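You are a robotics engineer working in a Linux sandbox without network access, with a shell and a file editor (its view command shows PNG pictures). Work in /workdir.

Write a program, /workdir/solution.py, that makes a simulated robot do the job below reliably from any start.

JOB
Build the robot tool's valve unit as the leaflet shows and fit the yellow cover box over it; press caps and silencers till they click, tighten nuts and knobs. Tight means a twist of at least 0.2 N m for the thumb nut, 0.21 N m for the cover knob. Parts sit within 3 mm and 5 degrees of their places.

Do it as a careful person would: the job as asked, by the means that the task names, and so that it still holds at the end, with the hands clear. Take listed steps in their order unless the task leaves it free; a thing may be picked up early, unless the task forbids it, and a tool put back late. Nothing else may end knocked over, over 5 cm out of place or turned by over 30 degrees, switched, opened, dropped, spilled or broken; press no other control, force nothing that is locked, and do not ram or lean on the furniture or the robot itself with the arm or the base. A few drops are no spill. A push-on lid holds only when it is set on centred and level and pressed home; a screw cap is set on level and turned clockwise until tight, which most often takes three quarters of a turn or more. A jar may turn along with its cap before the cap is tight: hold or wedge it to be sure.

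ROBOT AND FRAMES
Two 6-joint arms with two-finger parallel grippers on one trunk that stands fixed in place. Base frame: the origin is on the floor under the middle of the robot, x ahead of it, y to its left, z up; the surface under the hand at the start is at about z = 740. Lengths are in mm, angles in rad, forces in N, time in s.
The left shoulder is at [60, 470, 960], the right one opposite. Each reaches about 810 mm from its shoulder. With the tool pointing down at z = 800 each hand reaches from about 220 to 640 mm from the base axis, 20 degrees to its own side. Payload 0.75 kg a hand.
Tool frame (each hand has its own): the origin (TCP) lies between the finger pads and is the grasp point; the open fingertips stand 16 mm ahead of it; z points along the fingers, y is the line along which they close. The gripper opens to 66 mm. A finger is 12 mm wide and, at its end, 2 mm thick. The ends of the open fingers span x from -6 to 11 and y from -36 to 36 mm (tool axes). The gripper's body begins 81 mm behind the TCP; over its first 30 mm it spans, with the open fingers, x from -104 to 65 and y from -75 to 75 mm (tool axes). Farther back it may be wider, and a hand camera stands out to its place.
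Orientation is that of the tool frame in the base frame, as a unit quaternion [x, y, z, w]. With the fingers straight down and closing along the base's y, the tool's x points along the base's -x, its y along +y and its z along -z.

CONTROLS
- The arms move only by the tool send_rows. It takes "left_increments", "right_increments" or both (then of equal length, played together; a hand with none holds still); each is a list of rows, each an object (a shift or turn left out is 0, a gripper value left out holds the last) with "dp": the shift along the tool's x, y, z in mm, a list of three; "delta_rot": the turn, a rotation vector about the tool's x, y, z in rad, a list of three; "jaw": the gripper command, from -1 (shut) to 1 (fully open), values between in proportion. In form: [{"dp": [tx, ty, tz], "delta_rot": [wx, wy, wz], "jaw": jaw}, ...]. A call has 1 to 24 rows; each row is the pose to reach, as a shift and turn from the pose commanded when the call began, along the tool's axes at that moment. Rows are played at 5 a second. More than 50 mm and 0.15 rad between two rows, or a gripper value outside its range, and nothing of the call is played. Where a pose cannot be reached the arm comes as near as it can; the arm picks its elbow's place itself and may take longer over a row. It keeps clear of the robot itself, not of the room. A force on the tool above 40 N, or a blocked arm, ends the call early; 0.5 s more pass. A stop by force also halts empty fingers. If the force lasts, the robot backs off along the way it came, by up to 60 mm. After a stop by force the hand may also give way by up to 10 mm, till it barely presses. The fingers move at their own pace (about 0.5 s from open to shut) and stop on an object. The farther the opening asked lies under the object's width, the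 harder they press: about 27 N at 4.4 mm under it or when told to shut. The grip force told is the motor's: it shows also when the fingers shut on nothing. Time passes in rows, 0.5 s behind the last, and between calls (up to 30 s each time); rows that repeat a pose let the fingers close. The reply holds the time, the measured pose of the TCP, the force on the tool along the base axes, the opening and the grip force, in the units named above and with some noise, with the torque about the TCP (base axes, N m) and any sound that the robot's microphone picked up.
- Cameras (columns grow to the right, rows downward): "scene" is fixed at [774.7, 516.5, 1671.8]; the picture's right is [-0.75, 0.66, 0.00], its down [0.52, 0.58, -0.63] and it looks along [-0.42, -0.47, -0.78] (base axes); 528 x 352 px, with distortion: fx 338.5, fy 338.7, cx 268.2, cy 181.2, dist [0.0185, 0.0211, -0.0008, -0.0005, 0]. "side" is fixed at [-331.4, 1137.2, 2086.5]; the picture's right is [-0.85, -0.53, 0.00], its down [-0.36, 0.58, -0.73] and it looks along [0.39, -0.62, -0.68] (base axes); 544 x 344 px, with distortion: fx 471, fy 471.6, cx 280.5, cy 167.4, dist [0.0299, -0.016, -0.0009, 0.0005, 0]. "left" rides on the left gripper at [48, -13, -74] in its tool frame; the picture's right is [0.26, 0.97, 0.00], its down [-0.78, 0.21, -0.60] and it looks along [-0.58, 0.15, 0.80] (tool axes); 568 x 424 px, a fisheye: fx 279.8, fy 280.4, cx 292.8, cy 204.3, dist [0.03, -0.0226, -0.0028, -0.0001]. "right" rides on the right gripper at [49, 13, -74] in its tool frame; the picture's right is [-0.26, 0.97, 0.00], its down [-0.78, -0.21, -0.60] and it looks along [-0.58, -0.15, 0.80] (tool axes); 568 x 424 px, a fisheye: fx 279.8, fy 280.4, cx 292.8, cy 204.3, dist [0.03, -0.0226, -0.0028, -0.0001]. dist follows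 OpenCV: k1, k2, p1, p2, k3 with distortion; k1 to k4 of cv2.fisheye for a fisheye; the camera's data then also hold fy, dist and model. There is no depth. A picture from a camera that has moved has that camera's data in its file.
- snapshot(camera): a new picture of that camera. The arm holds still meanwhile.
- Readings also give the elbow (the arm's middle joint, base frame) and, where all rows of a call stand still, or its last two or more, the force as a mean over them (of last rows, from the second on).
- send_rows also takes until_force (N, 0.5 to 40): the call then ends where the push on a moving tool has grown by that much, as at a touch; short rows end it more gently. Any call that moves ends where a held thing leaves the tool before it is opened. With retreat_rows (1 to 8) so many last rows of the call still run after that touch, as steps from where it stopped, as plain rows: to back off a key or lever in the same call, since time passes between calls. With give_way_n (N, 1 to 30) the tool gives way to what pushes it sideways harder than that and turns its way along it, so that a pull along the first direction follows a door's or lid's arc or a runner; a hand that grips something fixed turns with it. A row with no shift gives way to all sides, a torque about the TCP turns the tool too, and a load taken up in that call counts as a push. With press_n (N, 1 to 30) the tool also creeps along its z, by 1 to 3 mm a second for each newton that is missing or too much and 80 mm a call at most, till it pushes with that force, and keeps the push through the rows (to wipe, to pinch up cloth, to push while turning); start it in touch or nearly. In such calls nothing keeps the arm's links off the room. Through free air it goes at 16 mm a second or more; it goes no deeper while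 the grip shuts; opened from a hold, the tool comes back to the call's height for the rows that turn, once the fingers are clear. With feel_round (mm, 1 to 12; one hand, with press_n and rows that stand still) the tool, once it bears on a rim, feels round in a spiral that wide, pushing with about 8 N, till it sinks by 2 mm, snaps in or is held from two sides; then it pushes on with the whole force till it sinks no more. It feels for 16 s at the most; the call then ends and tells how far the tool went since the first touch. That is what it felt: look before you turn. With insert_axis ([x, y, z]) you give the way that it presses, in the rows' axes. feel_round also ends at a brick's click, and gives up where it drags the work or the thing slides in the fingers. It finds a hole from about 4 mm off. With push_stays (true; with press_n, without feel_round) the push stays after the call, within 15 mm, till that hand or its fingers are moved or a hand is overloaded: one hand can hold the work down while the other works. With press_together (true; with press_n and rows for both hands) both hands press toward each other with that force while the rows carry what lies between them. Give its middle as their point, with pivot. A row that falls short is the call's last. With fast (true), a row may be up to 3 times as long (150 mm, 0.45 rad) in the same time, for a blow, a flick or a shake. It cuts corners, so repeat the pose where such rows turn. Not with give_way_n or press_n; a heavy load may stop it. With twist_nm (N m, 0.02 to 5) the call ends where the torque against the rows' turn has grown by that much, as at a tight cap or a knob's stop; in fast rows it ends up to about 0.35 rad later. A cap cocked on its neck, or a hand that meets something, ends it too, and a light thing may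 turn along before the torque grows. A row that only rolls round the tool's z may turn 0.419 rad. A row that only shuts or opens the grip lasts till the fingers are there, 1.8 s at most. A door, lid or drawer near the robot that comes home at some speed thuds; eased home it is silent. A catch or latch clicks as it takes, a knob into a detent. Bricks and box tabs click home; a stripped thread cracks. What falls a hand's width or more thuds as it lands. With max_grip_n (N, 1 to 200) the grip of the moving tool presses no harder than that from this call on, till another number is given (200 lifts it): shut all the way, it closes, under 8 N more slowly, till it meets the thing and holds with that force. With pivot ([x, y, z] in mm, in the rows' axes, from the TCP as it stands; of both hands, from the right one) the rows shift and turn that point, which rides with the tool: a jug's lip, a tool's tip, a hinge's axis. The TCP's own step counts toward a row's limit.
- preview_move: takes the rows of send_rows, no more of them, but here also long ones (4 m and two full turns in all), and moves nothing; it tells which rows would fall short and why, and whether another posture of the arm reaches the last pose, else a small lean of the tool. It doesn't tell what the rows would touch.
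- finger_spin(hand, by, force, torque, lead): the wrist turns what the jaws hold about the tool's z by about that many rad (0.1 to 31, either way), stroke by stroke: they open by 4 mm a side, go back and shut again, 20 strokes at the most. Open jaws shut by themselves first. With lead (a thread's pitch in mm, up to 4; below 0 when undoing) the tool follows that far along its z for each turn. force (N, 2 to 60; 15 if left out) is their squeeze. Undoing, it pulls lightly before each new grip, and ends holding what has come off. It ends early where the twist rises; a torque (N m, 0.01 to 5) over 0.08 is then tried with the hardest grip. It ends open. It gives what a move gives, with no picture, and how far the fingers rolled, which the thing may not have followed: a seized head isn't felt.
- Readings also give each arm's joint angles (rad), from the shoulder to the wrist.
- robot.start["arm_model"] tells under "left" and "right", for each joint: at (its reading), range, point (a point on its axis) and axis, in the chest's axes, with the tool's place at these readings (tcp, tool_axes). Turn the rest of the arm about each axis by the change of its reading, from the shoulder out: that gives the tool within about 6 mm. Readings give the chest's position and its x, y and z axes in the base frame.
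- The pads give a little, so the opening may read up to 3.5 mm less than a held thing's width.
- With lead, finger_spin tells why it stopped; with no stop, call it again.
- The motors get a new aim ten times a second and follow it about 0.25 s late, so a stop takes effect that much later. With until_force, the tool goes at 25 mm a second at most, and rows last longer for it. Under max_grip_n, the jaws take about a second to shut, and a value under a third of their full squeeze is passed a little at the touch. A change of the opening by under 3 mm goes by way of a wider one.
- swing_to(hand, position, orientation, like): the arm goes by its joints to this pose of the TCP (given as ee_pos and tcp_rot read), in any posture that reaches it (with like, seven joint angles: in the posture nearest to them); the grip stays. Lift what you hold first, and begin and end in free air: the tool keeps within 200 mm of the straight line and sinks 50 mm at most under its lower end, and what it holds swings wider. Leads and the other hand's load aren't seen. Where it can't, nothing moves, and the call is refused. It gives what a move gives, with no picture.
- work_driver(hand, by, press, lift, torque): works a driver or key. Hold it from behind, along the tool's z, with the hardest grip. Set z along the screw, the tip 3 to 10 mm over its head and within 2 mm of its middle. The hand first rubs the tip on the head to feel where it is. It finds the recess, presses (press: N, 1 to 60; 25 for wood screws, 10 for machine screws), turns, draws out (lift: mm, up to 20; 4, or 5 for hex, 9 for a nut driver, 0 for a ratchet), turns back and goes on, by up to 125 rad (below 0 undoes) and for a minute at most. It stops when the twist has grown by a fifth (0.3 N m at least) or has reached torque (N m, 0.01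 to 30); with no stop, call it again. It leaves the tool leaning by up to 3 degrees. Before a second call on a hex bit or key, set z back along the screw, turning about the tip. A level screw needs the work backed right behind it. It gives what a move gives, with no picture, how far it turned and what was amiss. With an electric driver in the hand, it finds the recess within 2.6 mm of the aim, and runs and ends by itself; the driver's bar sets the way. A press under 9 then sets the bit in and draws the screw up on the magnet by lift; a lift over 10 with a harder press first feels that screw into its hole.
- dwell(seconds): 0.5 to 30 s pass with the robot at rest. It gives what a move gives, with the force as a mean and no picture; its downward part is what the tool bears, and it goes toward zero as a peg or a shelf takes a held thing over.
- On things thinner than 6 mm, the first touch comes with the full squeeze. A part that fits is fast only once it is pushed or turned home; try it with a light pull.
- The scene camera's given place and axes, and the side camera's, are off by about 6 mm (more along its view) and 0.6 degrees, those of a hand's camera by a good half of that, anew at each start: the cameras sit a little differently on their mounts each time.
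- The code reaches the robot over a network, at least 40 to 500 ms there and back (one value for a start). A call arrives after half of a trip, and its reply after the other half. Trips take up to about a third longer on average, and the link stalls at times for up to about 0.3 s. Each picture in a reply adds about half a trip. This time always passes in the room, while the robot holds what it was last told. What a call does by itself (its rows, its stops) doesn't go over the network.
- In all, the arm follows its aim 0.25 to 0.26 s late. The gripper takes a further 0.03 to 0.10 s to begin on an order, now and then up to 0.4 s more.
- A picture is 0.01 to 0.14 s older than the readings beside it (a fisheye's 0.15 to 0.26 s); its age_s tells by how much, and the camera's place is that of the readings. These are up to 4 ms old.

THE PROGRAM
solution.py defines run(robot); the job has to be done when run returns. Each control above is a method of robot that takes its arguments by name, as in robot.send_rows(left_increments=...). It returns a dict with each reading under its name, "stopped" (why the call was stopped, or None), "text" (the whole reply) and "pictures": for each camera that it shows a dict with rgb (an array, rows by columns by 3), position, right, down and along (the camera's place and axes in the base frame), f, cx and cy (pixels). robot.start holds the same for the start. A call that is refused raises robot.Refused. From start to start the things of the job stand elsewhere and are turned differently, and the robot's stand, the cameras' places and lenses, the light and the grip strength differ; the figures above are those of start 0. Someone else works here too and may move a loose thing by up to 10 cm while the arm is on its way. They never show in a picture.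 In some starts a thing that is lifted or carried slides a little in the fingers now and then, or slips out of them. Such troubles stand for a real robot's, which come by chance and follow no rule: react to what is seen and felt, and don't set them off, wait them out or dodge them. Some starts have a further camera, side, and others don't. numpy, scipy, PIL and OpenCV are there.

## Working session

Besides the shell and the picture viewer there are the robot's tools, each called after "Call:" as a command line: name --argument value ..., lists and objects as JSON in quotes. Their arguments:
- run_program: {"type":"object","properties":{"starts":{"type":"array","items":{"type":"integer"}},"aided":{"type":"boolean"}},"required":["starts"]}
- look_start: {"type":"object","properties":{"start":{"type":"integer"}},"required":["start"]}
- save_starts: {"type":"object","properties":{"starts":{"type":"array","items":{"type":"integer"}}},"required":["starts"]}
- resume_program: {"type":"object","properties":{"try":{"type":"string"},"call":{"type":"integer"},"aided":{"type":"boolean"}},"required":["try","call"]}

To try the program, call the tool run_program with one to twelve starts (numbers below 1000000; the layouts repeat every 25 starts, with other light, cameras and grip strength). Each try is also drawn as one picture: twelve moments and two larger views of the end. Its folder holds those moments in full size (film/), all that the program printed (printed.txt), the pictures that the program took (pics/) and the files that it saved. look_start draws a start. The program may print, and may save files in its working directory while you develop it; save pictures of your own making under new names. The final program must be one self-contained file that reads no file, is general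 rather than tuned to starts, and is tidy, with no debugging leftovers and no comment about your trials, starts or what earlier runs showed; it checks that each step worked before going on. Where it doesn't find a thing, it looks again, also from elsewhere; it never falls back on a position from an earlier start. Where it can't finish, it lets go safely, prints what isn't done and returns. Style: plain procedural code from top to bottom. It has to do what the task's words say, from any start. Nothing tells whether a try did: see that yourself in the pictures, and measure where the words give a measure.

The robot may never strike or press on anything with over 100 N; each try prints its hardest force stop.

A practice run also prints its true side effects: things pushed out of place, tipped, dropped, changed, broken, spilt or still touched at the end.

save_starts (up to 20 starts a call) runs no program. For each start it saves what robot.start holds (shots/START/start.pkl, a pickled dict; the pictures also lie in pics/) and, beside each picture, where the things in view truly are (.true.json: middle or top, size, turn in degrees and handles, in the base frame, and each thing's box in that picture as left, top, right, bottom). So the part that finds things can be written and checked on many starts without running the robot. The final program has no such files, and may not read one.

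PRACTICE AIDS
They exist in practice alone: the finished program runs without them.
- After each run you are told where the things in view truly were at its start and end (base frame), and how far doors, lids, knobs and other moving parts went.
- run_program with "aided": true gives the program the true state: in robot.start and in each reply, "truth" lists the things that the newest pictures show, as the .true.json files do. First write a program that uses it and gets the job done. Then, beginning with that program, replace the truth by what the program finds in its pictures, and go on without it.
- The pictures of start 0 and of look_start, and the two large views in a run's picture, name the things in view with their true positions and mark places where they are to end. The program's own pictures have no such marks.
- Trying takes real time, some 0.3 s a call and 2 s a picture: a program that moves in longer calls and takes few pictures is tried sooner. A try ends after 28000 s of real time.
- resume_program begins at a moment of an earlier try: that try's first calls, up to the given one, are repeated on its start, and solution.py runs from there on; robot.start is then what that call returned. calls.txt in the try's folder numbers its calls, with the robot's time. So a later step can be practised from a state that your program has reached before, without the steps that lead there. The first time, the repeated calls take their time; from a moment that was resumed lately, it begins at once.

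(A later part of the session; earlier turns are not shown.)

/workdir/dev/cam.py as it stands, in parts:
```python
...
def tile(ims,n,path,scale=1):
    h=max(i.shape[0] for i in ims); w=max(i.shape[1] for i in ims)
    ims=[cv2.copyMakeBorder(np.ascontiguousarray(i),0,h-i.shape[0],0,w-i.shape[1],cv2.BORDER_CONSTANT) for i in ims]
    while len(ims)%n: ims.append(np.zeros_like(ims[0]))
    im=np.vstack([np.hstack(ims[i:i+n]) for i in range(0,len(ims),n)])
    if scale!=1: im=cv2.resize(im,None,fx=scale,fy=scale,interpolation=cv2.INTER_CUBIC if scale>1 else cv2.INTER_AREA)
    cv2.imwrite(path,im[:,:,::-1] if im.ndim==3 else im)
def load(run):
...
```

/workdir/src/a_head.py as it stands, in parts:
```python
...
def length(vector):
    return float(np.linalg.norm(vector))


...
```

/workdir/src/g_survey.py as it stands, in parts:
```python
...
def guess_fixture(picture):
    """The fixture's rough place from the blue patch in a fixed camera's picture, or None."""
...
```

```bash
cd /workdir && cat solution.py dev/vis_head.py dev/vis.py dev/cam.py dev/t16.py dev/t19.py dev/t20.py dev/t18.py
```

```text
exec(open('/workdir/dev/vis_head.py').read())
def hop(job,arm,goal,level=985):
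    T=tool_of(arm); goal=within_reach(arm,goal); path=[]; a=T; b=goal
    if length(T[:2,3]-goal[:2,3])>1 and min(T[2,3],goal[2,3])<level-30:
        if T[2,3]<level-30: a=within_reach(arm,shifted(T,Z*(level-30-T[2,3]))); path+=between(arm,T,a)+[a]
        if goal[2,3]<level-30: b=within_reach(arm,shifted(goal,Z*(level-30-goal[2,3])))
    path+=between(arm,a,b)
    if b is not goal: path+=[b]+between(arm,b,goal)
    play(job,arm,path+[goal])
def run(robot):
    s=int(os.getcwd().split('start')[-1]); rng=np.random.default_rng(s)
    job=dict(robot=robot,**{h:new_arm(robot.start,h) for h in HANDS})
    g=guess_fixture(robot.start['pictures']['scene']); job['fixture_guess']=np.array([g[0],g[1],0]); job['fixture']=pose((g[0],g[1],TABLE_Z))
    truth=robot.start['truth']; pickle.dump(truth,open('truth.pkl','wb'))
    park={h:tool_pose((290,sg*500,1010)) for h,sg in zip(HANDS,(1,-1))}
    hop(job,job['right'],park['right'])
    for h,sg in zip(HANDS,(1,-1)):
        arm=job[h]
        for k,(yaw,tilt,dist,sl) in enumerate(((20,0,330,.3),(90,-8,270,.25),(130,22,300,.2),(20,32,300,.2),(-60,15,280,.3),(0,-12,380,.3))):
            C=carry(job['fixture'],(0,0,40))
            hop(job,arm,aimed_at(arm,C,dist,bearing(arm,C)+sg*yaw*DEG,tilt*DEG,sl)); v=look(job,arm)
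            if k<2: sight_fingers(job,v)
            sight_fixture(job,v)
        say(arm['errors']/np.r_[[DEG]*6,1,1,1,[DEG]*3],job['fixture'][:3,3],job['misfit'].std())
        pts=[(540,150),(540,430),(390,500),(390,260),(235,130),(235,400)] if h=='left' else [(540,-130),(520,-380),(235,-380),(235,-130)]
        for x,y in pts:
            hop(job,arm,tool_pose((x,y,1010),0,5*DEG if x>500 else 0)); v=look(job,arm)
        sight_fingers(job,v); calibrate(job)
        mine=[t for t in truth if (t['centre'][1]>0)==(h=='left') and length((np.array(t['centre'])-SHOULDER[h])[:2])<620]
        seen=set()
        for i in rng.permutation(len(mine)):
            t=mine[i]
            if t['name'] in seen or len(seen)>=3 or 'cover' in t['name'] and 'knob' not in t['name']: continue
            seen.add(t['name']); C=np.array(t['centre'])
            for tilt,dist,sl in((0,185,.35),(38,235,.3)):
                for n in range(40):
                    G=aimed_at(arm,C,dist,bearing(arm,C)+rng.uniform(-1.6,1.6),tilt*DEG,sl)
                    body=carry(G,[(x,y,z) for x in(-104,0,65) for y in(-75,0,75) for z in(-74,-150)])
                    F=job['fixture'][:3,3]; allp=np.vstack([body,G[:3,3]])
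                    near=lambda c,r,z:((np.linalg.norm(allp[:,:2]-c[:2],axis=1)<r)&(allp[:,2]<z)).any()
                    cov=np.array([u['centre'] for u in truth if u['name']=='yellow cover'][0])
                    if slack(arm,G)>.05 and allp[:,2].min()>835 and body[:,0].max()<F[0]+215 and not near(F,170,900) and not near(cov,190,950):
                        hop(job,arm,G); look(job,arm); break
        hop(job,arm,park[h])
    if s%4==0:
        hop(job,job['right'],tool_pose((330,-120,1000),0))
        for yaw in(0,90,160):
            hop(job,job['right'],tool_pose((330,-120,1000),yaw*DEG))
            hop(job,job['left'],aimed_at(job['left'],np.array([330,-120,1090]),330,-90*DEG,65*DEG,.4)); look(job,job['left'])
    calibrate(job); pickle.dump(strip({k:v for k,v in job.items() if k!='robot'}),open('job.pkl','wb'))
import sys,glob; sys.path.insert(0,'/workdir/dev')
for f in sorted(glob.glob('/workdir/src/[a-z]_*.py')): exec(compile(open(f).read(),f,'exec'))
exec(open('/workdir/dev/vis_head.py').read())
from cam import load,tile,camR
import pickle,time
np.set_printoptions(precision=2,suppress=True,linewidth=170)
def draw(view,model,frame,around=[],im=None,col=(255,0,255),k=2):
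    if im is None: im=cv2.resize(np.clip(view['rgb'],0,255).astype(np.uint8),None,fx=k,fy=k,interpolation=cv2.INTER_CUBIC)
    e=outline(view,model,frame,around,2.0)
    for p in project(view,carry(frame,e['points'])):
        u=np.round((p+.5)*k-.5).astype(int); im[max(u[1],0):u[1]+1+(k>2),max(u[0],0):u[0]+1+(k>2)]=col
    return im
def readpose(r,h): return pose(r[h+'_ee_pos'],Rotation.from_quat(r[h+'_tcp_rot']).as_matrix())
def fitdims(make,par,obs,free=None,iters=5,sig=3.0,reaches=(3,2),verbose=True):
    """obs: dict(view,frame,around,prior,expected,arg)"""
    par=dict(par); par0=dict(par); free=free or list(par)
    for it in range(iters):
        H=np.eye(len(free))/sig**2; g=np.array([(par[k]-par0[k])/sig**2 for k in free]); rms=[]
        cache={}
        for o in obs:
            a=o.get('arg')
            if a not in cache: cache[a]=(make(par,a),[make({**par,k:par[k]+.02},a) for k in free])
            m,ms=cache[a]
            o.setdefault('expected',o['frame'])
            r=fit(o['view'],m,o['frame'],o.get('around',[]),o['prior'],reaches,o['expected'])
            o['frame']=r['pose']; o['r']=r
            if r['count']<8 or r['share']<.3: continue
            e=r['edges']; w=r['weight']*(2.5*.5)**2
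            def miss(mm,fr):
                P=np.zeros((len(e['tags']),3))
                for i in np.unique(e['tags'][:,0]):
                    k=e['tags'][:,0]==i; j=e['tags'][k,1]; c=mm[i]['corners']; en=m[i]['ends'][j]
                    P[k]=c[en[:,0]]+m[i]['share'][j]*(c[en[:,1]]-c[en[:,0]])
                return ((project(o['view'],carry(fr,P))-r['target'])*e['normals']).sum(1)
            m0=miss(m,r['pose']); rms.append(np.sqrt((w*m0**2).sum()/w.sum()))
            Jp=np.array([(miss(x,r['pose'])-m0)/.02 for x in ms])
            ax=o['prior']['frame']; sp=o['prior']['spread']
            Jx=np.array([(miss(m,ax@pose(d[:3],d[3:])@inverse(ax)@r['pose'])-m0)/d.sum() for d in np.diag([.02]*3+[2e-4]*3)])
            st=inverse(ax)@r['pose']@inverse(o['expected'])@ax; st=np.r_[st[:3,3],turn_of(st)]
            Hx=(Jx*w)@Jx.T+np.diag(sp**-2.); C=(Jp*w)@Jx.T; gx=Jx@(w*m0)+st/sp**2
            H+=(Jp*w)@Jp.T-C@np.linalg.solve(Hx,C.T); g+=Jp@(w*m0)-C@np.linalg.solve(Hx,gx)
        d=-np.linalg.solve(H,g)
        for k,x in zip(free,d): par[k]+=float(np.clip(x,-1.5,1.5))
        if verbose: print(it,len(rms),'rms %.2f'%np.mean(rms),'share %.2f'%np.mean([o['r']['share'] for o in obs]),'step %.2f'%abs(d).max())
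    sd=np.sqrt(np.diag(np.linalg.inv(H)))
    print({k:round(par[k],2) for k in par}); print('sd',{k:round(float(s),2) for k,s in zip(free,sd)})
    return par
def startpic(s,h):
    d=pickle.load(open(f'/workdir/shots/{s}/start.pkl','rb')); c=d['pictures'][h]; c['read']=d; c['hand']=h; return c
def V(c,T=None,former=None): return make_view(c,pose(c['position'],camR(c)) if T is None else T,former)

def say(*a): 
    if VERB: print(*a)
VERB=False
def rawviews(run): return [pickle.load(open(f,'rb')) for f in sorted(glob.glob(f'/workdir/runs/{run}/v/*.pkl'))]
def mkview(job,d):
    arm=job[d['hand']]; v=make_view(d['picture'],camera_at(arm,d['joints']),arm['table']); arm['table']=v['table']
    v.update(joints=d['joints'],hand=d['hand'],width=d['width']); return v
def freshjob(R):
    j=R[0]['job']; job=dict(fixture_guess=j['fixture_guess'],fixture=pose((*j['fixture_guess'][:2],740)))
    for h in HANDS: job[h]=dict(j[h],errors=np.zeros(12),sights=[],finger_sights=[],table=None)
    return job
U=np.r_[[DEG]*6,1,1,1,[DEG]*3]
import numpy as np, cv2
def camR(c): 
    R=np.array([c['right'],c['down'],c['along']]).T
    u,_,v=np.linalg.svd(R); return u@v
def proj_local(c,X):
    X=np.asarray(X,float); k=c['dist']
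    if c['model']=='fisheye':
        r=np.hypot(X[...,0],X[...,1])+1e-12; t=np.arctan2(r,X[...,2]); t2=t*t
        s=t*(1+t2*(k[0]+t2*(k[1]+t2*(k[2]+t2*k[3]))))/r
        x,y=X[...,0]*s,X[...,1]*s
    else:
        a,b=X[...,0]/X[...,2],X[...,1]/X[...,2]; r2=a*a+b*b; g=1+r2*(k[0]+r2*(k[1]+r2*k[4]))
        x=a*g+2*k[2]*a*b+k[3]*(r2+2*a*a); y=b*g+k[2]*(r2+2*b*b)+2*k[3]*a*b
    return np.stack([x*c['f']+c['cx'],y*c['fy']+c['cy']],-1)
def proj(c,P,R=None,t=None):
    R=camR(c) if R is None else R; t=c['position'] if t is None else t
    return proj_local(c,(np.asarray(P,float)-t)@R)
def rays_local(c,uv):
    uv=np.asarray(uv,float); k=c['dist']
    x=(uv[...,0]-c['cx'])/c['f']; y=(uv[...,1]-c['cy'])/c['fy']
    if c['model']=='fisheye':
        td=np.hypot(x,y)+1e-12; t=td.copy()
        for _ in range(12):
            t2=t*t; t=td/(1+t2*(k[0]+t2*(k[1]+t2*(k[2]+t2*k[3]))))
        s=np.sin(t)/td
        return np.stack([x*s,y*s,np.cos(t)],-1)
    a,b=x.copy(),y.copy()
    for _ in range(8):
        r2=a*a+b*b; g=1+r2*(k[0]+r2*(k[1]+r2*k[4]))
        a,b=(x-2*k[2]*a*b-k[3]*(r2+2*a*a))/g,(y-k[2]*(r2+2*b*b)-2*k[3]*a*b)/g
    v=np.stack([a,b,np.ones_like(a)],-1); return v/np.linalg.norm(v,axis=-1,keepdims=True)
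def onplane(c,uv,z,R=None,t=None):
    R=camR(c) if R is None else R; t=c['position'] if t is None else t
    d=rays_local(c,uv)@R.T
    return t+d*((z-t[2])/d[...,2])[...,None]
def ortho(c,z=740,x=(150,850),y=(-650,700),res=1.,R=None,t=None):
    X,Y=np.meshgrid(np.arange(x[1],x[0],-res),np.arange(y[1],y[0],-res),indexing='ij')
    uv=proj(c,np.stack([X,Y,np.full_like(X,z)],-1),R,t).astype(np.float32)
    return cv2.remap(c['rgb'],uv[...,0],uv[...,1],cv2.INTER_CUBIC)
def tile(ims,n,path,scale=1):
    h=max(i.shape[0] for i in ims); w=max(i.shape[1] for i in ims)
    ims=[cv2.copyMakeBorder(np.ascontiguousarray(i),0,h-i.shape[0],0,w-i.shape[1],cv2.BORDER_CONSTANT) for i in ims]
    while len(ims)%n: ims.append(np.zeros_like(ims[0]))
    im=np.vstack([np.hstack(ims[i:i+n]) for i in range(0,len(ims),n)])
    if scale!=1: im=cv2.resize(im,None,fx=scale,fy=scale,interpolation=cv2.INTER_CUBIC if scale>1 else cv2.INTER_AREA)
    cv2.imwrite(path,im[:,:,::-1] if im.ndim==3 else im)
def load(run):
    import pickle,glob
    L=pickle.load(open(glob.glob(f'/workdir/runs/{run}/log.pkl')[0],'rb'))
    out=[]
    for l in L:
        if l[0]=='snap':
            c=l[2]['pictures'][l[1]]; c['hand']=l[1]; c['read']=l[3]; c['tag']=l[4]; c['truth']=l[2].get('truth'); out.append(c)
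    return out
exec(open('/workdir/dev/vis.py').read())
for s in (0,4,9,10,12,15,18,23):
    R=rawviews(f'008_start{s}'); job=freshjob(R); VERB=0; bad=[]
    for h in HANDS:
        D=[d for d in R if d['hand']==h]
        for k,d in enumerate(D[:10]):
            v=mkview(job,d)
            if k in(0,1,9): sight_fingers(job,v)
            if k<6 and not sight_fixture(job,v): bad.append((h,k))
    calibrate(job); place=np.r_[job['fixture'][:2,3],turn_of(job['fixture'])[2]]
    print(s,place/[1,1,DEG],job['fixture_guess'],bad)
    for h in HANDS: print('   ',job[h]['errors']/U,np.linalg.norm(misfits(job[h],job[h]['errors'],place),axis=1).round(1))
    pickle.dump(job,open(f'tmp/job{s}.pkl','wb'))
exec(open('/workdir/dev/vis.py').read())
S=(0,4,9,10,12,15,18,23); VIEWS=[]
for s in S:
    job=pickle.load(open(f'tmp/job{s}.pkl','rb')); R=rawviews(f'008_start{s}'); tr=pickle.load(open(f'runs/008_start{s}/truth.pkl','rb'))
    for d in R:
        v=mkview(job,d); v.update(truth=tr,s=s,fing=own_fingers(job,v),F=job['fixture']); v['rgb']=v['rgb'].astype(np.float32); VIEWS.append(v)
def near(name,maxd,standing=True):
    out=[]
    for v in VIEWS:
        for t in v['truth']:
            if t['name']!=name or (t['tilt']<3)!=standing: continue
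            c=np.array(t['centre']); px=project(v,c)
            if length(c-v['pose'][:3,3])<maxd and in_picture(v,px,25) and np.isinf(trace(v,[v['fing']],px+np.array([(0,0),(18,18),(-18,18)]))[0]).all(): out.append((v,t))
    return out
def crop(v,c,r=45,size=300):
    return cv2.resize(cv2.getRectSubPix(np.clip(v['rgb'],0,255).astype(np.uint8),(2*r,2*r),tuple(project(v,c))),(size,size),interpolation=cv2.INTER_CUBIC)
if __name__=='__main__':
    ims=[]
    for name in('air valve','exhaust silencer','coil cap','thumb nut','cover knob','blanking block'):
        o=near(name,270); print(name,len(o))
        o.sort(key=lambda a:-abs(unit(np.array(a[1]['centre'])-a[0]['pose'][:3,3])[2])*-1)
        ims+=[crop(v,np.array(t['centre']),45 if name in('air valve','blanking block') else 28) for v,t in o[:4]]
    for name in('air valve','exhaust silencer'):
        o=near(name,350,False); o.sort(key=lambda a:length(np.array(a[1]['centre'])-a[0]['pose'][:3,3])); ims+=[crop(v,np.array(t['centre'])) for v,t in o[:3]]
    tile(ims,6,'tmp/a.png')
exec(open('/workdir/dev/t19.py').read().split("if __name__")[0])
def valve(p,a=None):
    return [box((-p['L'],p['L']),(-p['W'],p['W']),(p['z0'],p['z1']),METAL),
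      box((-p['L']-.1,p['px']),(-p['W']-.1,p['W']+.1),(p['p0'],p['p1']),BLACK),
      lathe([(p['sr'],p['z1']),(p['sr'],p['z2']-2),(p['sr']-1.2,p['z2'])],METAL,(p['sx'],0,0),sides=12),
      hole(p['br'],(-p['L']-.3,0,p['bz']),BLUE,Y*np.pi/2)]+[lathe([(2,0),(p['pr'],1.5),(p['pr'],p['z0'])],BRASS,(x,0,0),sides=10) for x in(-16,16)]
def block(p,a=None): return [box((-p['L'],p['L']),(-p['W'],p['W']),(p['z0'],p['z1']),GREEN)]+[lathe([(2,0),(3,1.5),(3,p['z0'])],BRASS,(x,0,0),sides=10) for x in(-16,16)]
def sil(p,a=None): return [lathe([(p['r0']-1.3,0),(p['r0'],2),(p['r0'],p['z0'])],BRASS,sides=12),lathe([(p['r1'],p['z0']),(p['r1'],p['z1'])],BRASS),lathe([(p['r2'],p['z1']),(p['r3'],p['z2']-1),(p['r3']-1,p['z2'])],ORANGE)]
def coil(p,a=None): return [lathe([(p['r'],0),(p['r'],p['h'])],BLACK,sides=24),lathe([(p['r']+.1,p['z0']),(p['r']+.1,p['z1'])],MIRROR,sides=24),hole(p['b'],(0,0,p['h']))]
def cap(p,a=None): return [lathe([(p['r'],0),(p['r'],p['h']-1.5),(p['r2'],p['h'])],RED)]
def nut(p,a=None): return [lathe([(p['r'],p['z0']),(p['r'],p['h']-.8),(p['r']-.8,p['h'])],BRASS,sides=24),lathe([(6,0),(6,p['z0'])],BRASS,edged=False),hole(p['b'],(0,0,p['h']))]
def knob(p,a=None):
    pts=[(r*np.cos(k*72*DEG+d*DEG),r*np.sin(k*72*DEG+d*DEG),z) for k in range(5) for d,r in((-17,p['r2']),(-6,p['r']),(6,p['r']),(17,p['r2'])) for z in(p['z0'],p['h'])]
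    return [solid(pts,BLACK),lathe([(7,0),(7,p['z0'])],BLACK,edged=False),hole(p['b'],(0,0,p['h']))]
def bar(p,a=None):
    m=[box((-p['W'],p['W']),(-p['L'],p['L']),(12,p['h']),BLACK)]+[hole(p['b'],(0,s*76,p['h'])) for s in(1,-1)]
    return m+[box((-p['rx'],p['rx']),(s*p['y0'],s*p['y1']),(0,p['rz']),WHITE) for s in(1,-1)]+[box((-p['mx'],p['mx']),(-p['y0'],p['y0']),(0,p['mz']),WHITE)]
def cover(p,a=None):
    m=[box((-p['X'],p['X']),(-p['Y'],p['Y']),(0,p['h']),YELLOW),box((-p['X']-.05,-p['X']+.05),(-p['cy'],p['cy']),(0,p['cz']),OTHER,mark=True),
       box((p['l0'],p['l1']),(-p['ly'],p['ly']),(p['h']-.02,p['h']+.02),BLACK,mark=True),lathe([(p['hr'],-p['hy']+8),(p['hr'],p['hy']-8)],BLACK,(p['hx'],0,p['hz']),X*np.pi/2,sides=10)]
    return m+[hole(p['b'],(p['bx'],s*p['by'],p['h'])) for s in(1,-1)]+[lathe([(p['hr'],p['h']),(p['hr'],p['hz']-8)],BLACK,(p['hx'],s*p['hy'],0),sides=10) for s in(1,-1)]
SPEC={'air valve':(valve,dict(L=27,W=11,z0=8,z1=36,px=-22,p0=14,p1=34,sr=4,sx=15,z2=68,br=4,bz=24,pr=3),270,(90,-90)),
 'blanking block':(block,dict(L=27,W=11,z0=8,z1=36),300,(90,)),
 'exhaust silencer':(sil,dict(r0=3.6,z0=10,r1=9,z1=14,r2=7.8,r3=6.8,z2=37),380,(0,)),
 'solenoid coil':(coil,dict(r=13,h=24,z0=7,z1=17,b=4.7),270,(0,)),'coil cap':(cap,dict(r=9,r2=7,h=12),270,(0,)),
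 'thumb nut':(nut,dict(r=13,z0=4,h=15,b=3.2),290,(0,)),'cover knob':(knob,dict(r=15.2,r2=14,z0=4,h=18,b=4),350,(0,18,36,54)),
 'clamp bar':(bar,dict(W=9,L=86,h=20,b=3.5,rx=19,y0=45,y1=56,rz=14,mx=8,mz=3),330,(90,)),
 'yellow cover':(cover,dict(X=75,Y=115,h=112,cy=40,cz=42,l0=-62,l1=-42,ly=42,hr=5,hy=50,hx=0,hz=145,b=5,bx=27,by=95),480,(90,-90))}
FIX={'air valve':['z2'],'blanking block':['z1'],'exhaust silencer':['z2'],'solenoid coil':['h'],'coil cap':['h'],'thumb nut':['h'],'cover knob':['h'],'clamp bar':['h']}
ims=[]; OUT={}
for name in sys.argv[1:]:
    name=[k for k in SPEC if name in k][0]; make,par,maxd,yaws=SPEC[name]; obs=[]; m=make(par)
    for v,t in near(name,maxd)[:26]:
        if v['pose'][0,3]<150: continue
        best=None
        for y in yaws:
            F=pose((*t['centre'][:2],740),Z*(t['yaw']+y)*DEG); pr=leeway(F,(5,5,.7),np.array([.3,.3,2 if len(yaws)<3 else 10])*DEG)
            r=fit_roughly(v,m,F,[v['fing'],(FIXTURE,v['F'])],(0,0,12),pr,15)
            if best is None or r['share']>best[0]['share']: best=(r,F,pr,y)
        obs.append(dict(view=v,frame=best[0]['pose'],expected=best[1],prior=best[2],around=[v['fing'],(FIXTURE,v['F'])],y=best[3]))
    print(name,len(obs),[o['y'] for o in obs] if len(yaws)>1 else '')
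    par=fitdims(make,par,obs,free=[k for k in par if k not in FIX.get(name,())],iters=6,verbose=False); m=make(par)
    e=np.array([o['frame'][:3,3]-o['expected'][:3,3] for o in obs]); print('  share',np.mean([o['r']['share'] for o in obs]).round(2),'off',e.mean(0),e.std(0))
    for o in sorted(obs,key=lambda o:length(o['frame'][:3,3]-o['view']['pose'][:3,3]))[:3]:
        r=45 if 'bar' not in name and 'yellow' not in name else 130; k=4 if r==45 else 2
        u=(project(o['view'],carry(o['frame'],(0,0,18 if 'yellow' not in name else 90)))*k).astype(int)+600
        ims.append(cv2.resize(cv2.copyMakeBorder(draw(o['view'],m,o['frame'],o['around'],k=k),600,600,600,600,0)[u[1]-r*k:u[1]+r*k,u[0]-r*k:u[0]+r*k],(320,320) if r==45 else (520,520)))
tile(ims,6 if r==45 else 3,'tmp/a.png')
exec(open('/workdir/dev/vis.py').read())
from cam import ortho
ims=[]
for s in (0,4,9,10,12,15,18,23):
    job=pickle.load(open(f'tmp/job{s}.pkl','rb')); R=rawviews(f'008_start{s}')
    G=np.moveaxis(np.mgrid[900:100:-2,700:-700:-2,745:746],0,-1)[:,:,0].astype(float); acc=np.zeros(G.shape); W=np.zeros(G.shape[:2])+1e-9
    for h in HANDS:
      for d in [d for d in R if d['hand']==h][:12 if h=='left' else 10]:
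        v=mkview(job,d); px=project(v,G); ok=in_picture(v,px)
        pp=np.mgrid[0:424:4,0:568:4].reshape(2,-1).T[:,::-1].astype(float); dep=trace(v,[own_fingers(job,v)],pp)[0].reshape(106,142)
        fm=cv2.erode(np.isinf(dep).astype(np.float32),np.ones((5,5)))
        ok=ok*cv2.remap(fm,(px/4).astype(np.float32),None,1)
        w=ok*((v['pose'][2,3]-745)/np.linalg.norm(G-v['pose'][:3,3],axis=2))**30
        acc+=w[...,None]*cv2.remap(v['rgb']/v['table']*130,px.astype(np.float32),None,1); W+=w
    ims.append(np.clip(acc/W[...,None],0,255).astype(np.uint8))
tile(ims[:6],2,'tmp/a.png',1.2)
```

View /workdir/start0/pics/000_scene.png

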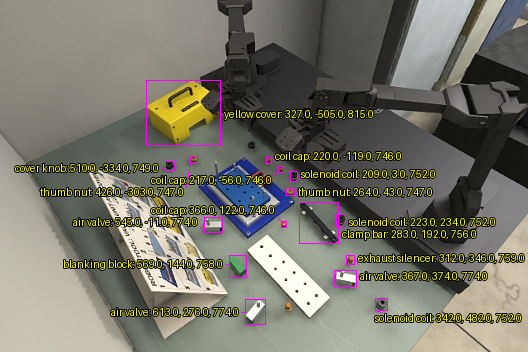

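```bash
cd /workdir && python dev/t18.py && cp tmp/a.png tmp/mosaic.png && python dev/t19.py && cp tmp/a.png tmp/close.png && python - <<'E'
import pickle
t=pickle.load(open('/workdir/runs/008_start0/truth.pkl','rb'))
for x in t: print(x)
E
ls runs/008_start0 runs/008_start0/film | head -40; cat runs/008_start0/printed.txt | tail -30
```

```text
air valve 23
exhaust silencer 5
coil cap 29
thumb nut 15
cover knob 4
blanking block 12
{'name': 'air valve', 'centre': [545.0, -11.0, 774.0], 'size': [22.0, 54.0, 68.0], 'yaw': -130.0, 'tilt': 0, 'foot_top_z': [740.0, 808.0]}
{'name': 'solenoid coil', 'centre': [209.0, 3.0, 752.0], 'size': [26.0, 26.0, 24.0], 'yaw': 105.0, 'tilt': 0, 'foot_top_z': [740.0, 764.0]}
{'name': 'air valve', 'centre': [367.0, 374.0, 774.0], 'size': [22.0, 54.0, 68.0], 'yaw': -144.0, 'tilt': 0, 'foot_top_z': [740.0, 808.0]}
{'name': 'solenoid coil', 'centre': [223.0, 234.0, 752.0], 'size': [26.0, 26.0, 24.0], 'yaw': -164.0, 'tilt': 0, 'foot_top_z': [740.0, 764.0]}
{'name': 'air valve', 'centre': [613.0, 276.0, 774.0], 'size': [22.0, 54.0, 68.0], 'yaw': 99.0, 'tilt': 0, 'foot_top_z': [740.0, 808.0]}
{'name': 'solenoid coil', 'centre': [342.0, 482.0, 752.0], 'size': [26.0, 26.0, 24.0], 'yaw': -179.0, 'tilt': 0, 'foot_top_z': [740.0, 764.0]}
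{'name': 'blanking block', 'centre': [569.0, 144.0, 758.0], 'size': [22.0, 54.0, 36.0], 'yaw': 178.0, 'tilt': 0, 'foot_top_z': [740.0, 776.0]}
{'name': 'clamp bar', 'centre': [283.0, 192.0, 756.0], 'size': [172.0, 18.0, 8.0], 'yaw': -97.0, 'tilt': 0, 'foot_top_z': [752.0, 760.0]}
{'name': 'yellow cover', 'centre': [327.0, -505.0, 815.0], 'size': [230.0, 150.0, 150.0], 'yaw': -174.0, 'tilt': 0, 'foot_top_z': [740.0, 890.0], 'handles': [[327.0, -505.0, 882.0]]}
{'name': 'coil cap', 'centre': [366.0, 122.0, 746.0], 'size': [18.0, 18.0, 12.0], 'yaw': 164.0, 'tilt': 0, 'foot_top_z': [740.0, 752.0]}
{'name': 'coil cap', 'centre': [220.0, -119.0, 746.0], 'size': [18.0, 18.0, 12.0], 'yaw': -138.0, 'tilt': 0, 'foot_top_z': [740.0, 752.0]}
{'name': 'coil cap', 'centre': [217.0, -56.0, 746.0], 'size': [18.0, 18.0, 12.0], 'yaw': -119.0, 'tilt': 0, 'foot_top_z': [740.0, 752.0]}
{'name': 'thumb nut', 'centre': [264.0, 43.0, 747.0], 'size': [26.0, 26.0, 15.0], 'yaw': 176.0, 'tilt': 0, 'foot_top_z': [740.0, 755.0]}
{'name': 'exhaust silencer', 'centre': [312.0, 346.0, 759.0], 'size': [18.0, 18.0, 37.0], 'yaw': 125.0, 'tilt': 0, 'foot_top_z': [740.0, 777.0]}
{'name': 'cover knob', 'centre': [510.0, -334.0, 749.0], 'size': [30.0, 30.0, 18.0], 'yaw': 81.0, 'tilt': 0, 'foot_top_z': [740.0, 758.0]}
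{'name': 'thumb nut', 'centre': [426.0, -303.0, 747.0], 'size': [26.0, 26.0, 15.0], 'yaw': -157.0, 'tilt': 0, 'foot_top_z': [740.0, 755.0]}
runs/008_start0:
calls.txt
film
film.png
job.pkl
pics
printed.txt
solution.py
trace.txt
truth.pkl
v

runs/008_start0/film:
00_0s.png
01_13s.png
02_26s.png
03_40s.png
04_51s.png
05_64s.png
06_69s.png
07_86s.png
08_100s.png
09_115s.png
10_131s.png
11_147s.png
```

View /workdir/tmp/mosaic.png

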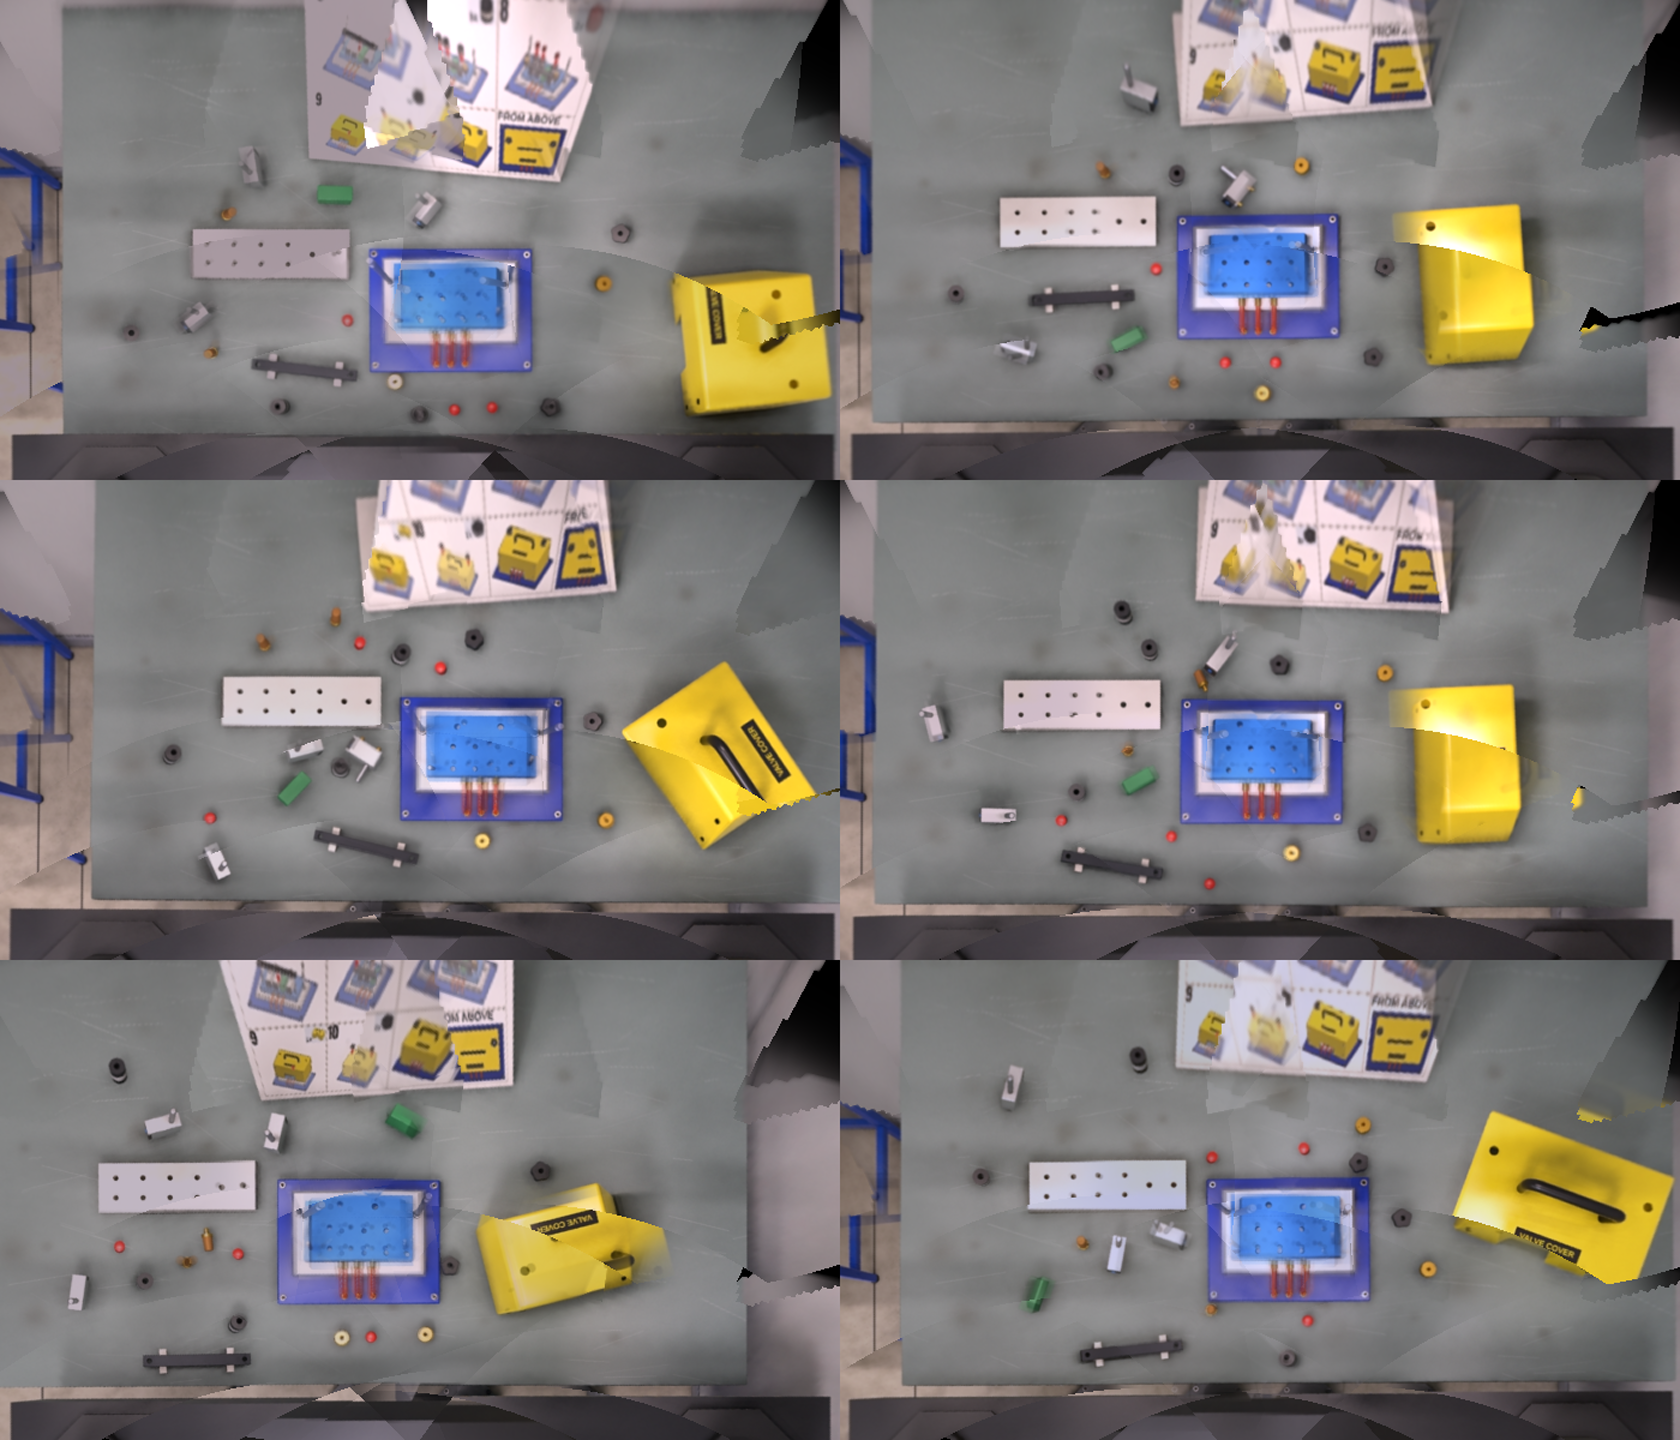

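View /workdir/tmp/close.png

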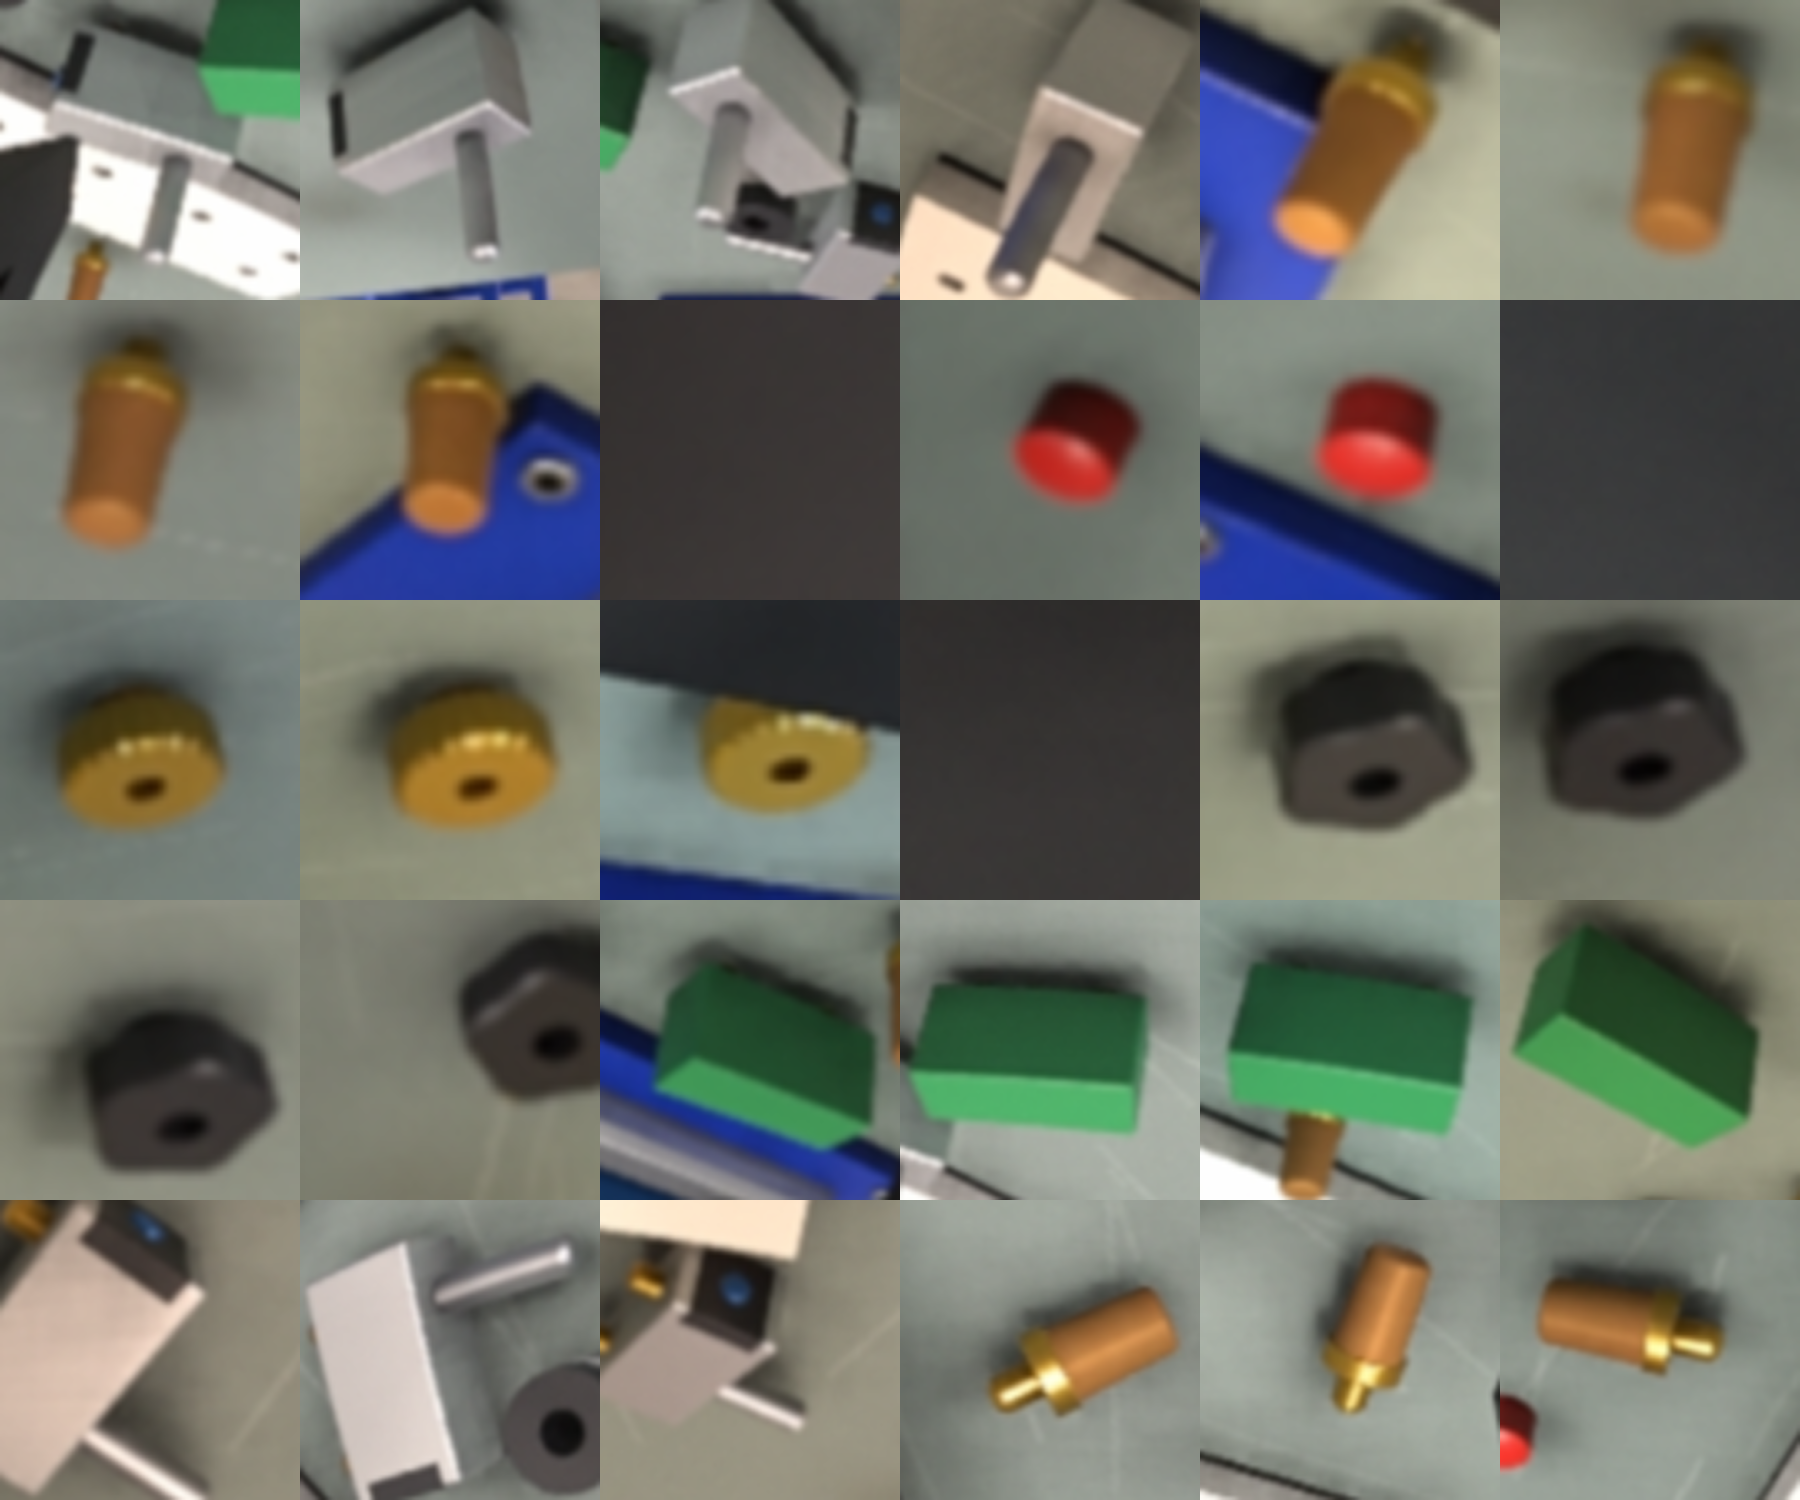

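```bash
cd /workdir && cat > dev/t23.py <<'E'
exec(open('/workdir/dev/vis.py').read())
import json
FX={}
for s in range(25):
    d=pickle.load(open(f'shots/{s}/start.pkl','rb')); g=guess_fixture(d['pictures']['scene'])
    th={}
    for f in glob.glob(f'shots/{s}/**/*.true.json',recursive=True):
        for t in json.load(open(f))['things']: th[(t['name'],tuple(t['centre']))]=t
    F=np.array([round((g[0]-383)/50)*50+383,round(g[1]/50)*50]); FX[s]=(F,list(th.values()))
    D=lambda p:[int(length(np.array(p[:2])-SHOULDER[h][:2])) for h in HANDS]
    print(s,F,(g[:2]-F).round(),'knobs',D(F+(42,95)),D(F+(42,-95)),'sil',D(F+(50,32)),D(F+(50,-32)),'v3',D(F+(0,-48)),
      ' '.join('%s%d/%d'%(t['name'].split()[-1][:3],*D(t['centre'])) for t in th.values() if t['name'] in('air valve','exhaust silencer','blanking block','yellow cover','clamp bar')))
pickle.dump(FX,open('tmp/layouts.pkl','wb'))
E
python dev/t23.py
```

```text
0 [ 383 -100] [-6. 22.] knobs [599, 591] [758, 457] sil [654, 548] [708, 503] v3 [697, 456] val683/667 val321/898 val586/928 blo604/797 bar356/698 cov1010/269 sil280/854
1 [433 100] [-6. -8.] knobs [497, 783] [623, 630] sil [541, 735] [583, 684] v3 [560, 641] val356/1013 val352/950 val573/1128 blo652/831 bar293/816 cov927/491 sil686/694
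2 [383  50] [-1. -6.] knobs [488, 715] [631, 560] sil [538, 666] [586, 614] v3 [568, 571] val447/1088 val549/939 val628/785 blo417/800 bar240/800 cov875/339 sil663/657
3 [433  50] [ -7. -22.] knobs [527, 741] [661, 594] sil [573, 695] [619, 645] v3 [598, 601] val411/851 val612/888 val243/934 blo459/755 bar330/805 cov841/387 sil758/696
4 [383   0] [23. 14.] knobs [523, 672] [672, 523] sil [575, 625] [625, 575] v3 [610, 531] val261/903 val720/939 val675/734 blo368/738 bar381/834 cov888/363 sil588/907
5 [433   0] [10. 22.] knobs [559, 701] [701, 559] sil [608, 656] [656, 608] v3 [638, 563] val272/1011 val625/1100 val573/1013 blo608/827 bar264/817 cov918/482 sil321/831
6 [433  50] [-15.  24.] knobs [527, 741] [661, 594] sil [573, 695] [619, 645] v3 [598, 601] val599/938 val284/1034 val331/907 blo625/1143 bar237/831 cov901/429 sil560/992
7 [ 383 -150] [  2. -16.] knobs [639, 552] [802, 428] sil [696, 512] [751, 471] v3 [741, 422] val367/888 val375/758 val748/593 blo840/524 bar378/640 cov1095/442 sil673/652
8 [433 -50] [-7. 16.] knobs [594, 661] [741, 527] sil [645, 619] [695, 573] v3 [679, 526] val491/702 val770/689 val692/1031 blo371/783 bar418/635 cov1015/466 sil454/771
9 [ 433 -150] [ 5. 24.] knobs [669, 586] [826, 472] sil [724, 550] [777, 511] v3 [765, 461] val232/832 val468/768 val522/679 blo409/752 bar441/603 cov1004/360 sil595/919
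10 [433   0] [  3. -20.] knobs [559, 701] [701, 559] sil [608, 656] [656, 608] v3 [638, 563] val670/765 val439/1097 val284/952 blo428/753 bar297/746 cov879/384 sil625/762
11 [ 483 -150] [-23.  -2.] knobs [701, 623] [852, 516] sil [754, 589] [805, 553] v3 [790, 502] val573/535 val485/785 val674/909 blo683/760 bar441/574 cov1113/507 sil406/793
12 [433  50] [-5. -4.] knobs [527, 741] [661, 594] sil [573, 695] [619, 645] v3 [598, 601] val306/1073 val562/1057 val593/890 blo716/753 bar202/859 cov780/427 sil396/903
13 [483 100] [-17. -16.] knobs [540, 811] [657, 664] sil [581, 765] [620, 716] v3 [594, 671] val632/1139 val669/843 val327/742 blo626/962 bar294/898 cov879/467 sil652/917
14 [433   0] [  6. -10.] knobs [559, 701] [701, 559] sil [608, 656] [656, 608] v3 [638, 563] val431/1046 val202/908 val625/909 blo433/773 bar299/765 cov967/408 sil495/1086
15 [433 -50] [-7. 22.] knobs [594, 661] [741, 527] sil [645, 619] [695, 573] v3 [679, 526] val625/1075 val418/786 val495/723 blo303/884 bar319/708 cov1023/421 sil466/606
16 [433  50] [-8. 15.] knobs [527, 741] [661, 594] sil [573, 695] [619, 645] v3 [598, 601] val325/881 val648/783 val606/970 blo405/828 bar303/767 cov1025/444 sil586/902
17 [433 -50] [ 3. 20.] knobs [594, 661] [741, 527] sil [645, 619] [695, 573] v3 [679, 526] val361/948 val610/925 val508/767 blo466/568 bar288/752 cov963/361 sil422/985
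18 [433 150] [-1. -4.] knobs [472, 826] [586, 669] sil [511, 777] [550, 724] v3 [523, 682] val451/1137 val394/850 val619/948 blo628/1084 bar294/863 cov869/408 sil655/722
19 [433  50] [-7. 20.] knobs [527, 741] [661, 594] sil [573, 695] [619, 645] v3 [598, 601] val613/868 val250/957 val559/1105 blo602/1014 bar294/850 cov957/571 sil344/1058
20 [383   0] [ -1. -18.] knobs [523, 672] [672, 523] sil [575, 625] [625, 575] v3 [610, 531] val391/708 val160/899 val326/994 blo562/861 bar276/751 cov932/435 sil180/834
21 [433  50] [-1.  0.] knobs [527, 741] [661, 594] sil [573, 695] [619, 645] v3 [598, 601] val582/922 val639/788 val436/801 blo455/1143 bar285/798 cov906/405 sil455/587
22 [433  50] [-1. 22.] knobs [527, 741] [661, 594] sil [573, 695] [619, 645] v3 [598, 601] val666/823 val383/1098 val633/1114 blo221/812 bar254/861 cov910/555 sil179/942
23 [ 433 -150] [2. 0.] knobs [669, 586] [826, 472] sil [724, 550] [777, 511] v3 [765, 461] val556/994 val622/871 val352/870 blo526/654 bar351/682 cov1095/522 sil517/526
24 [ 433 -100] [11. 24.] knobs [630, 623] [783, 497] sil [684, 583] [735, 541] v3 [721, 492] val645/844 val409/771 val430/1030 blo679/1054 bar322/759 cov928/350 sil697/719
```

```bash
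cd /workdir && cat > dev/t24.py <<'E'
exec(open('/workdir/dev/t19.py').read().split("if __name__")[0])
V0=[v for v in VIEWS if v['s']==4]
tile([np.clip(v['rgb'],0,255).astype(np.uint8) for v in [V0[i] for i in (3,4,6,7,9,10)]+V0[-3:]],3,'tmp/a.png')
for i in (3,4,6,7,9,10,-3,-2,-1): print(i,V0[i]['pose'][:3,3],V0[i]['hand'])
E
python dev/t24.py
```

```text
3 [241.62 115.38 993.27] left
4 [ 471.97  171.41 1009.89] left
6 [ 473.8   154.55 1081.43] left
7 [ 481.59  426.41 1078.75] left
9 [ 335.36  253.82 1085.95] left
10 [ 188.29  118.16 1084.94] left
-3 [ 298.78  214.63 1098.93] left
-2 [ 299.86  213.36 1102.36] left
-1 [ 300.18  213.24 1103.57] left
```

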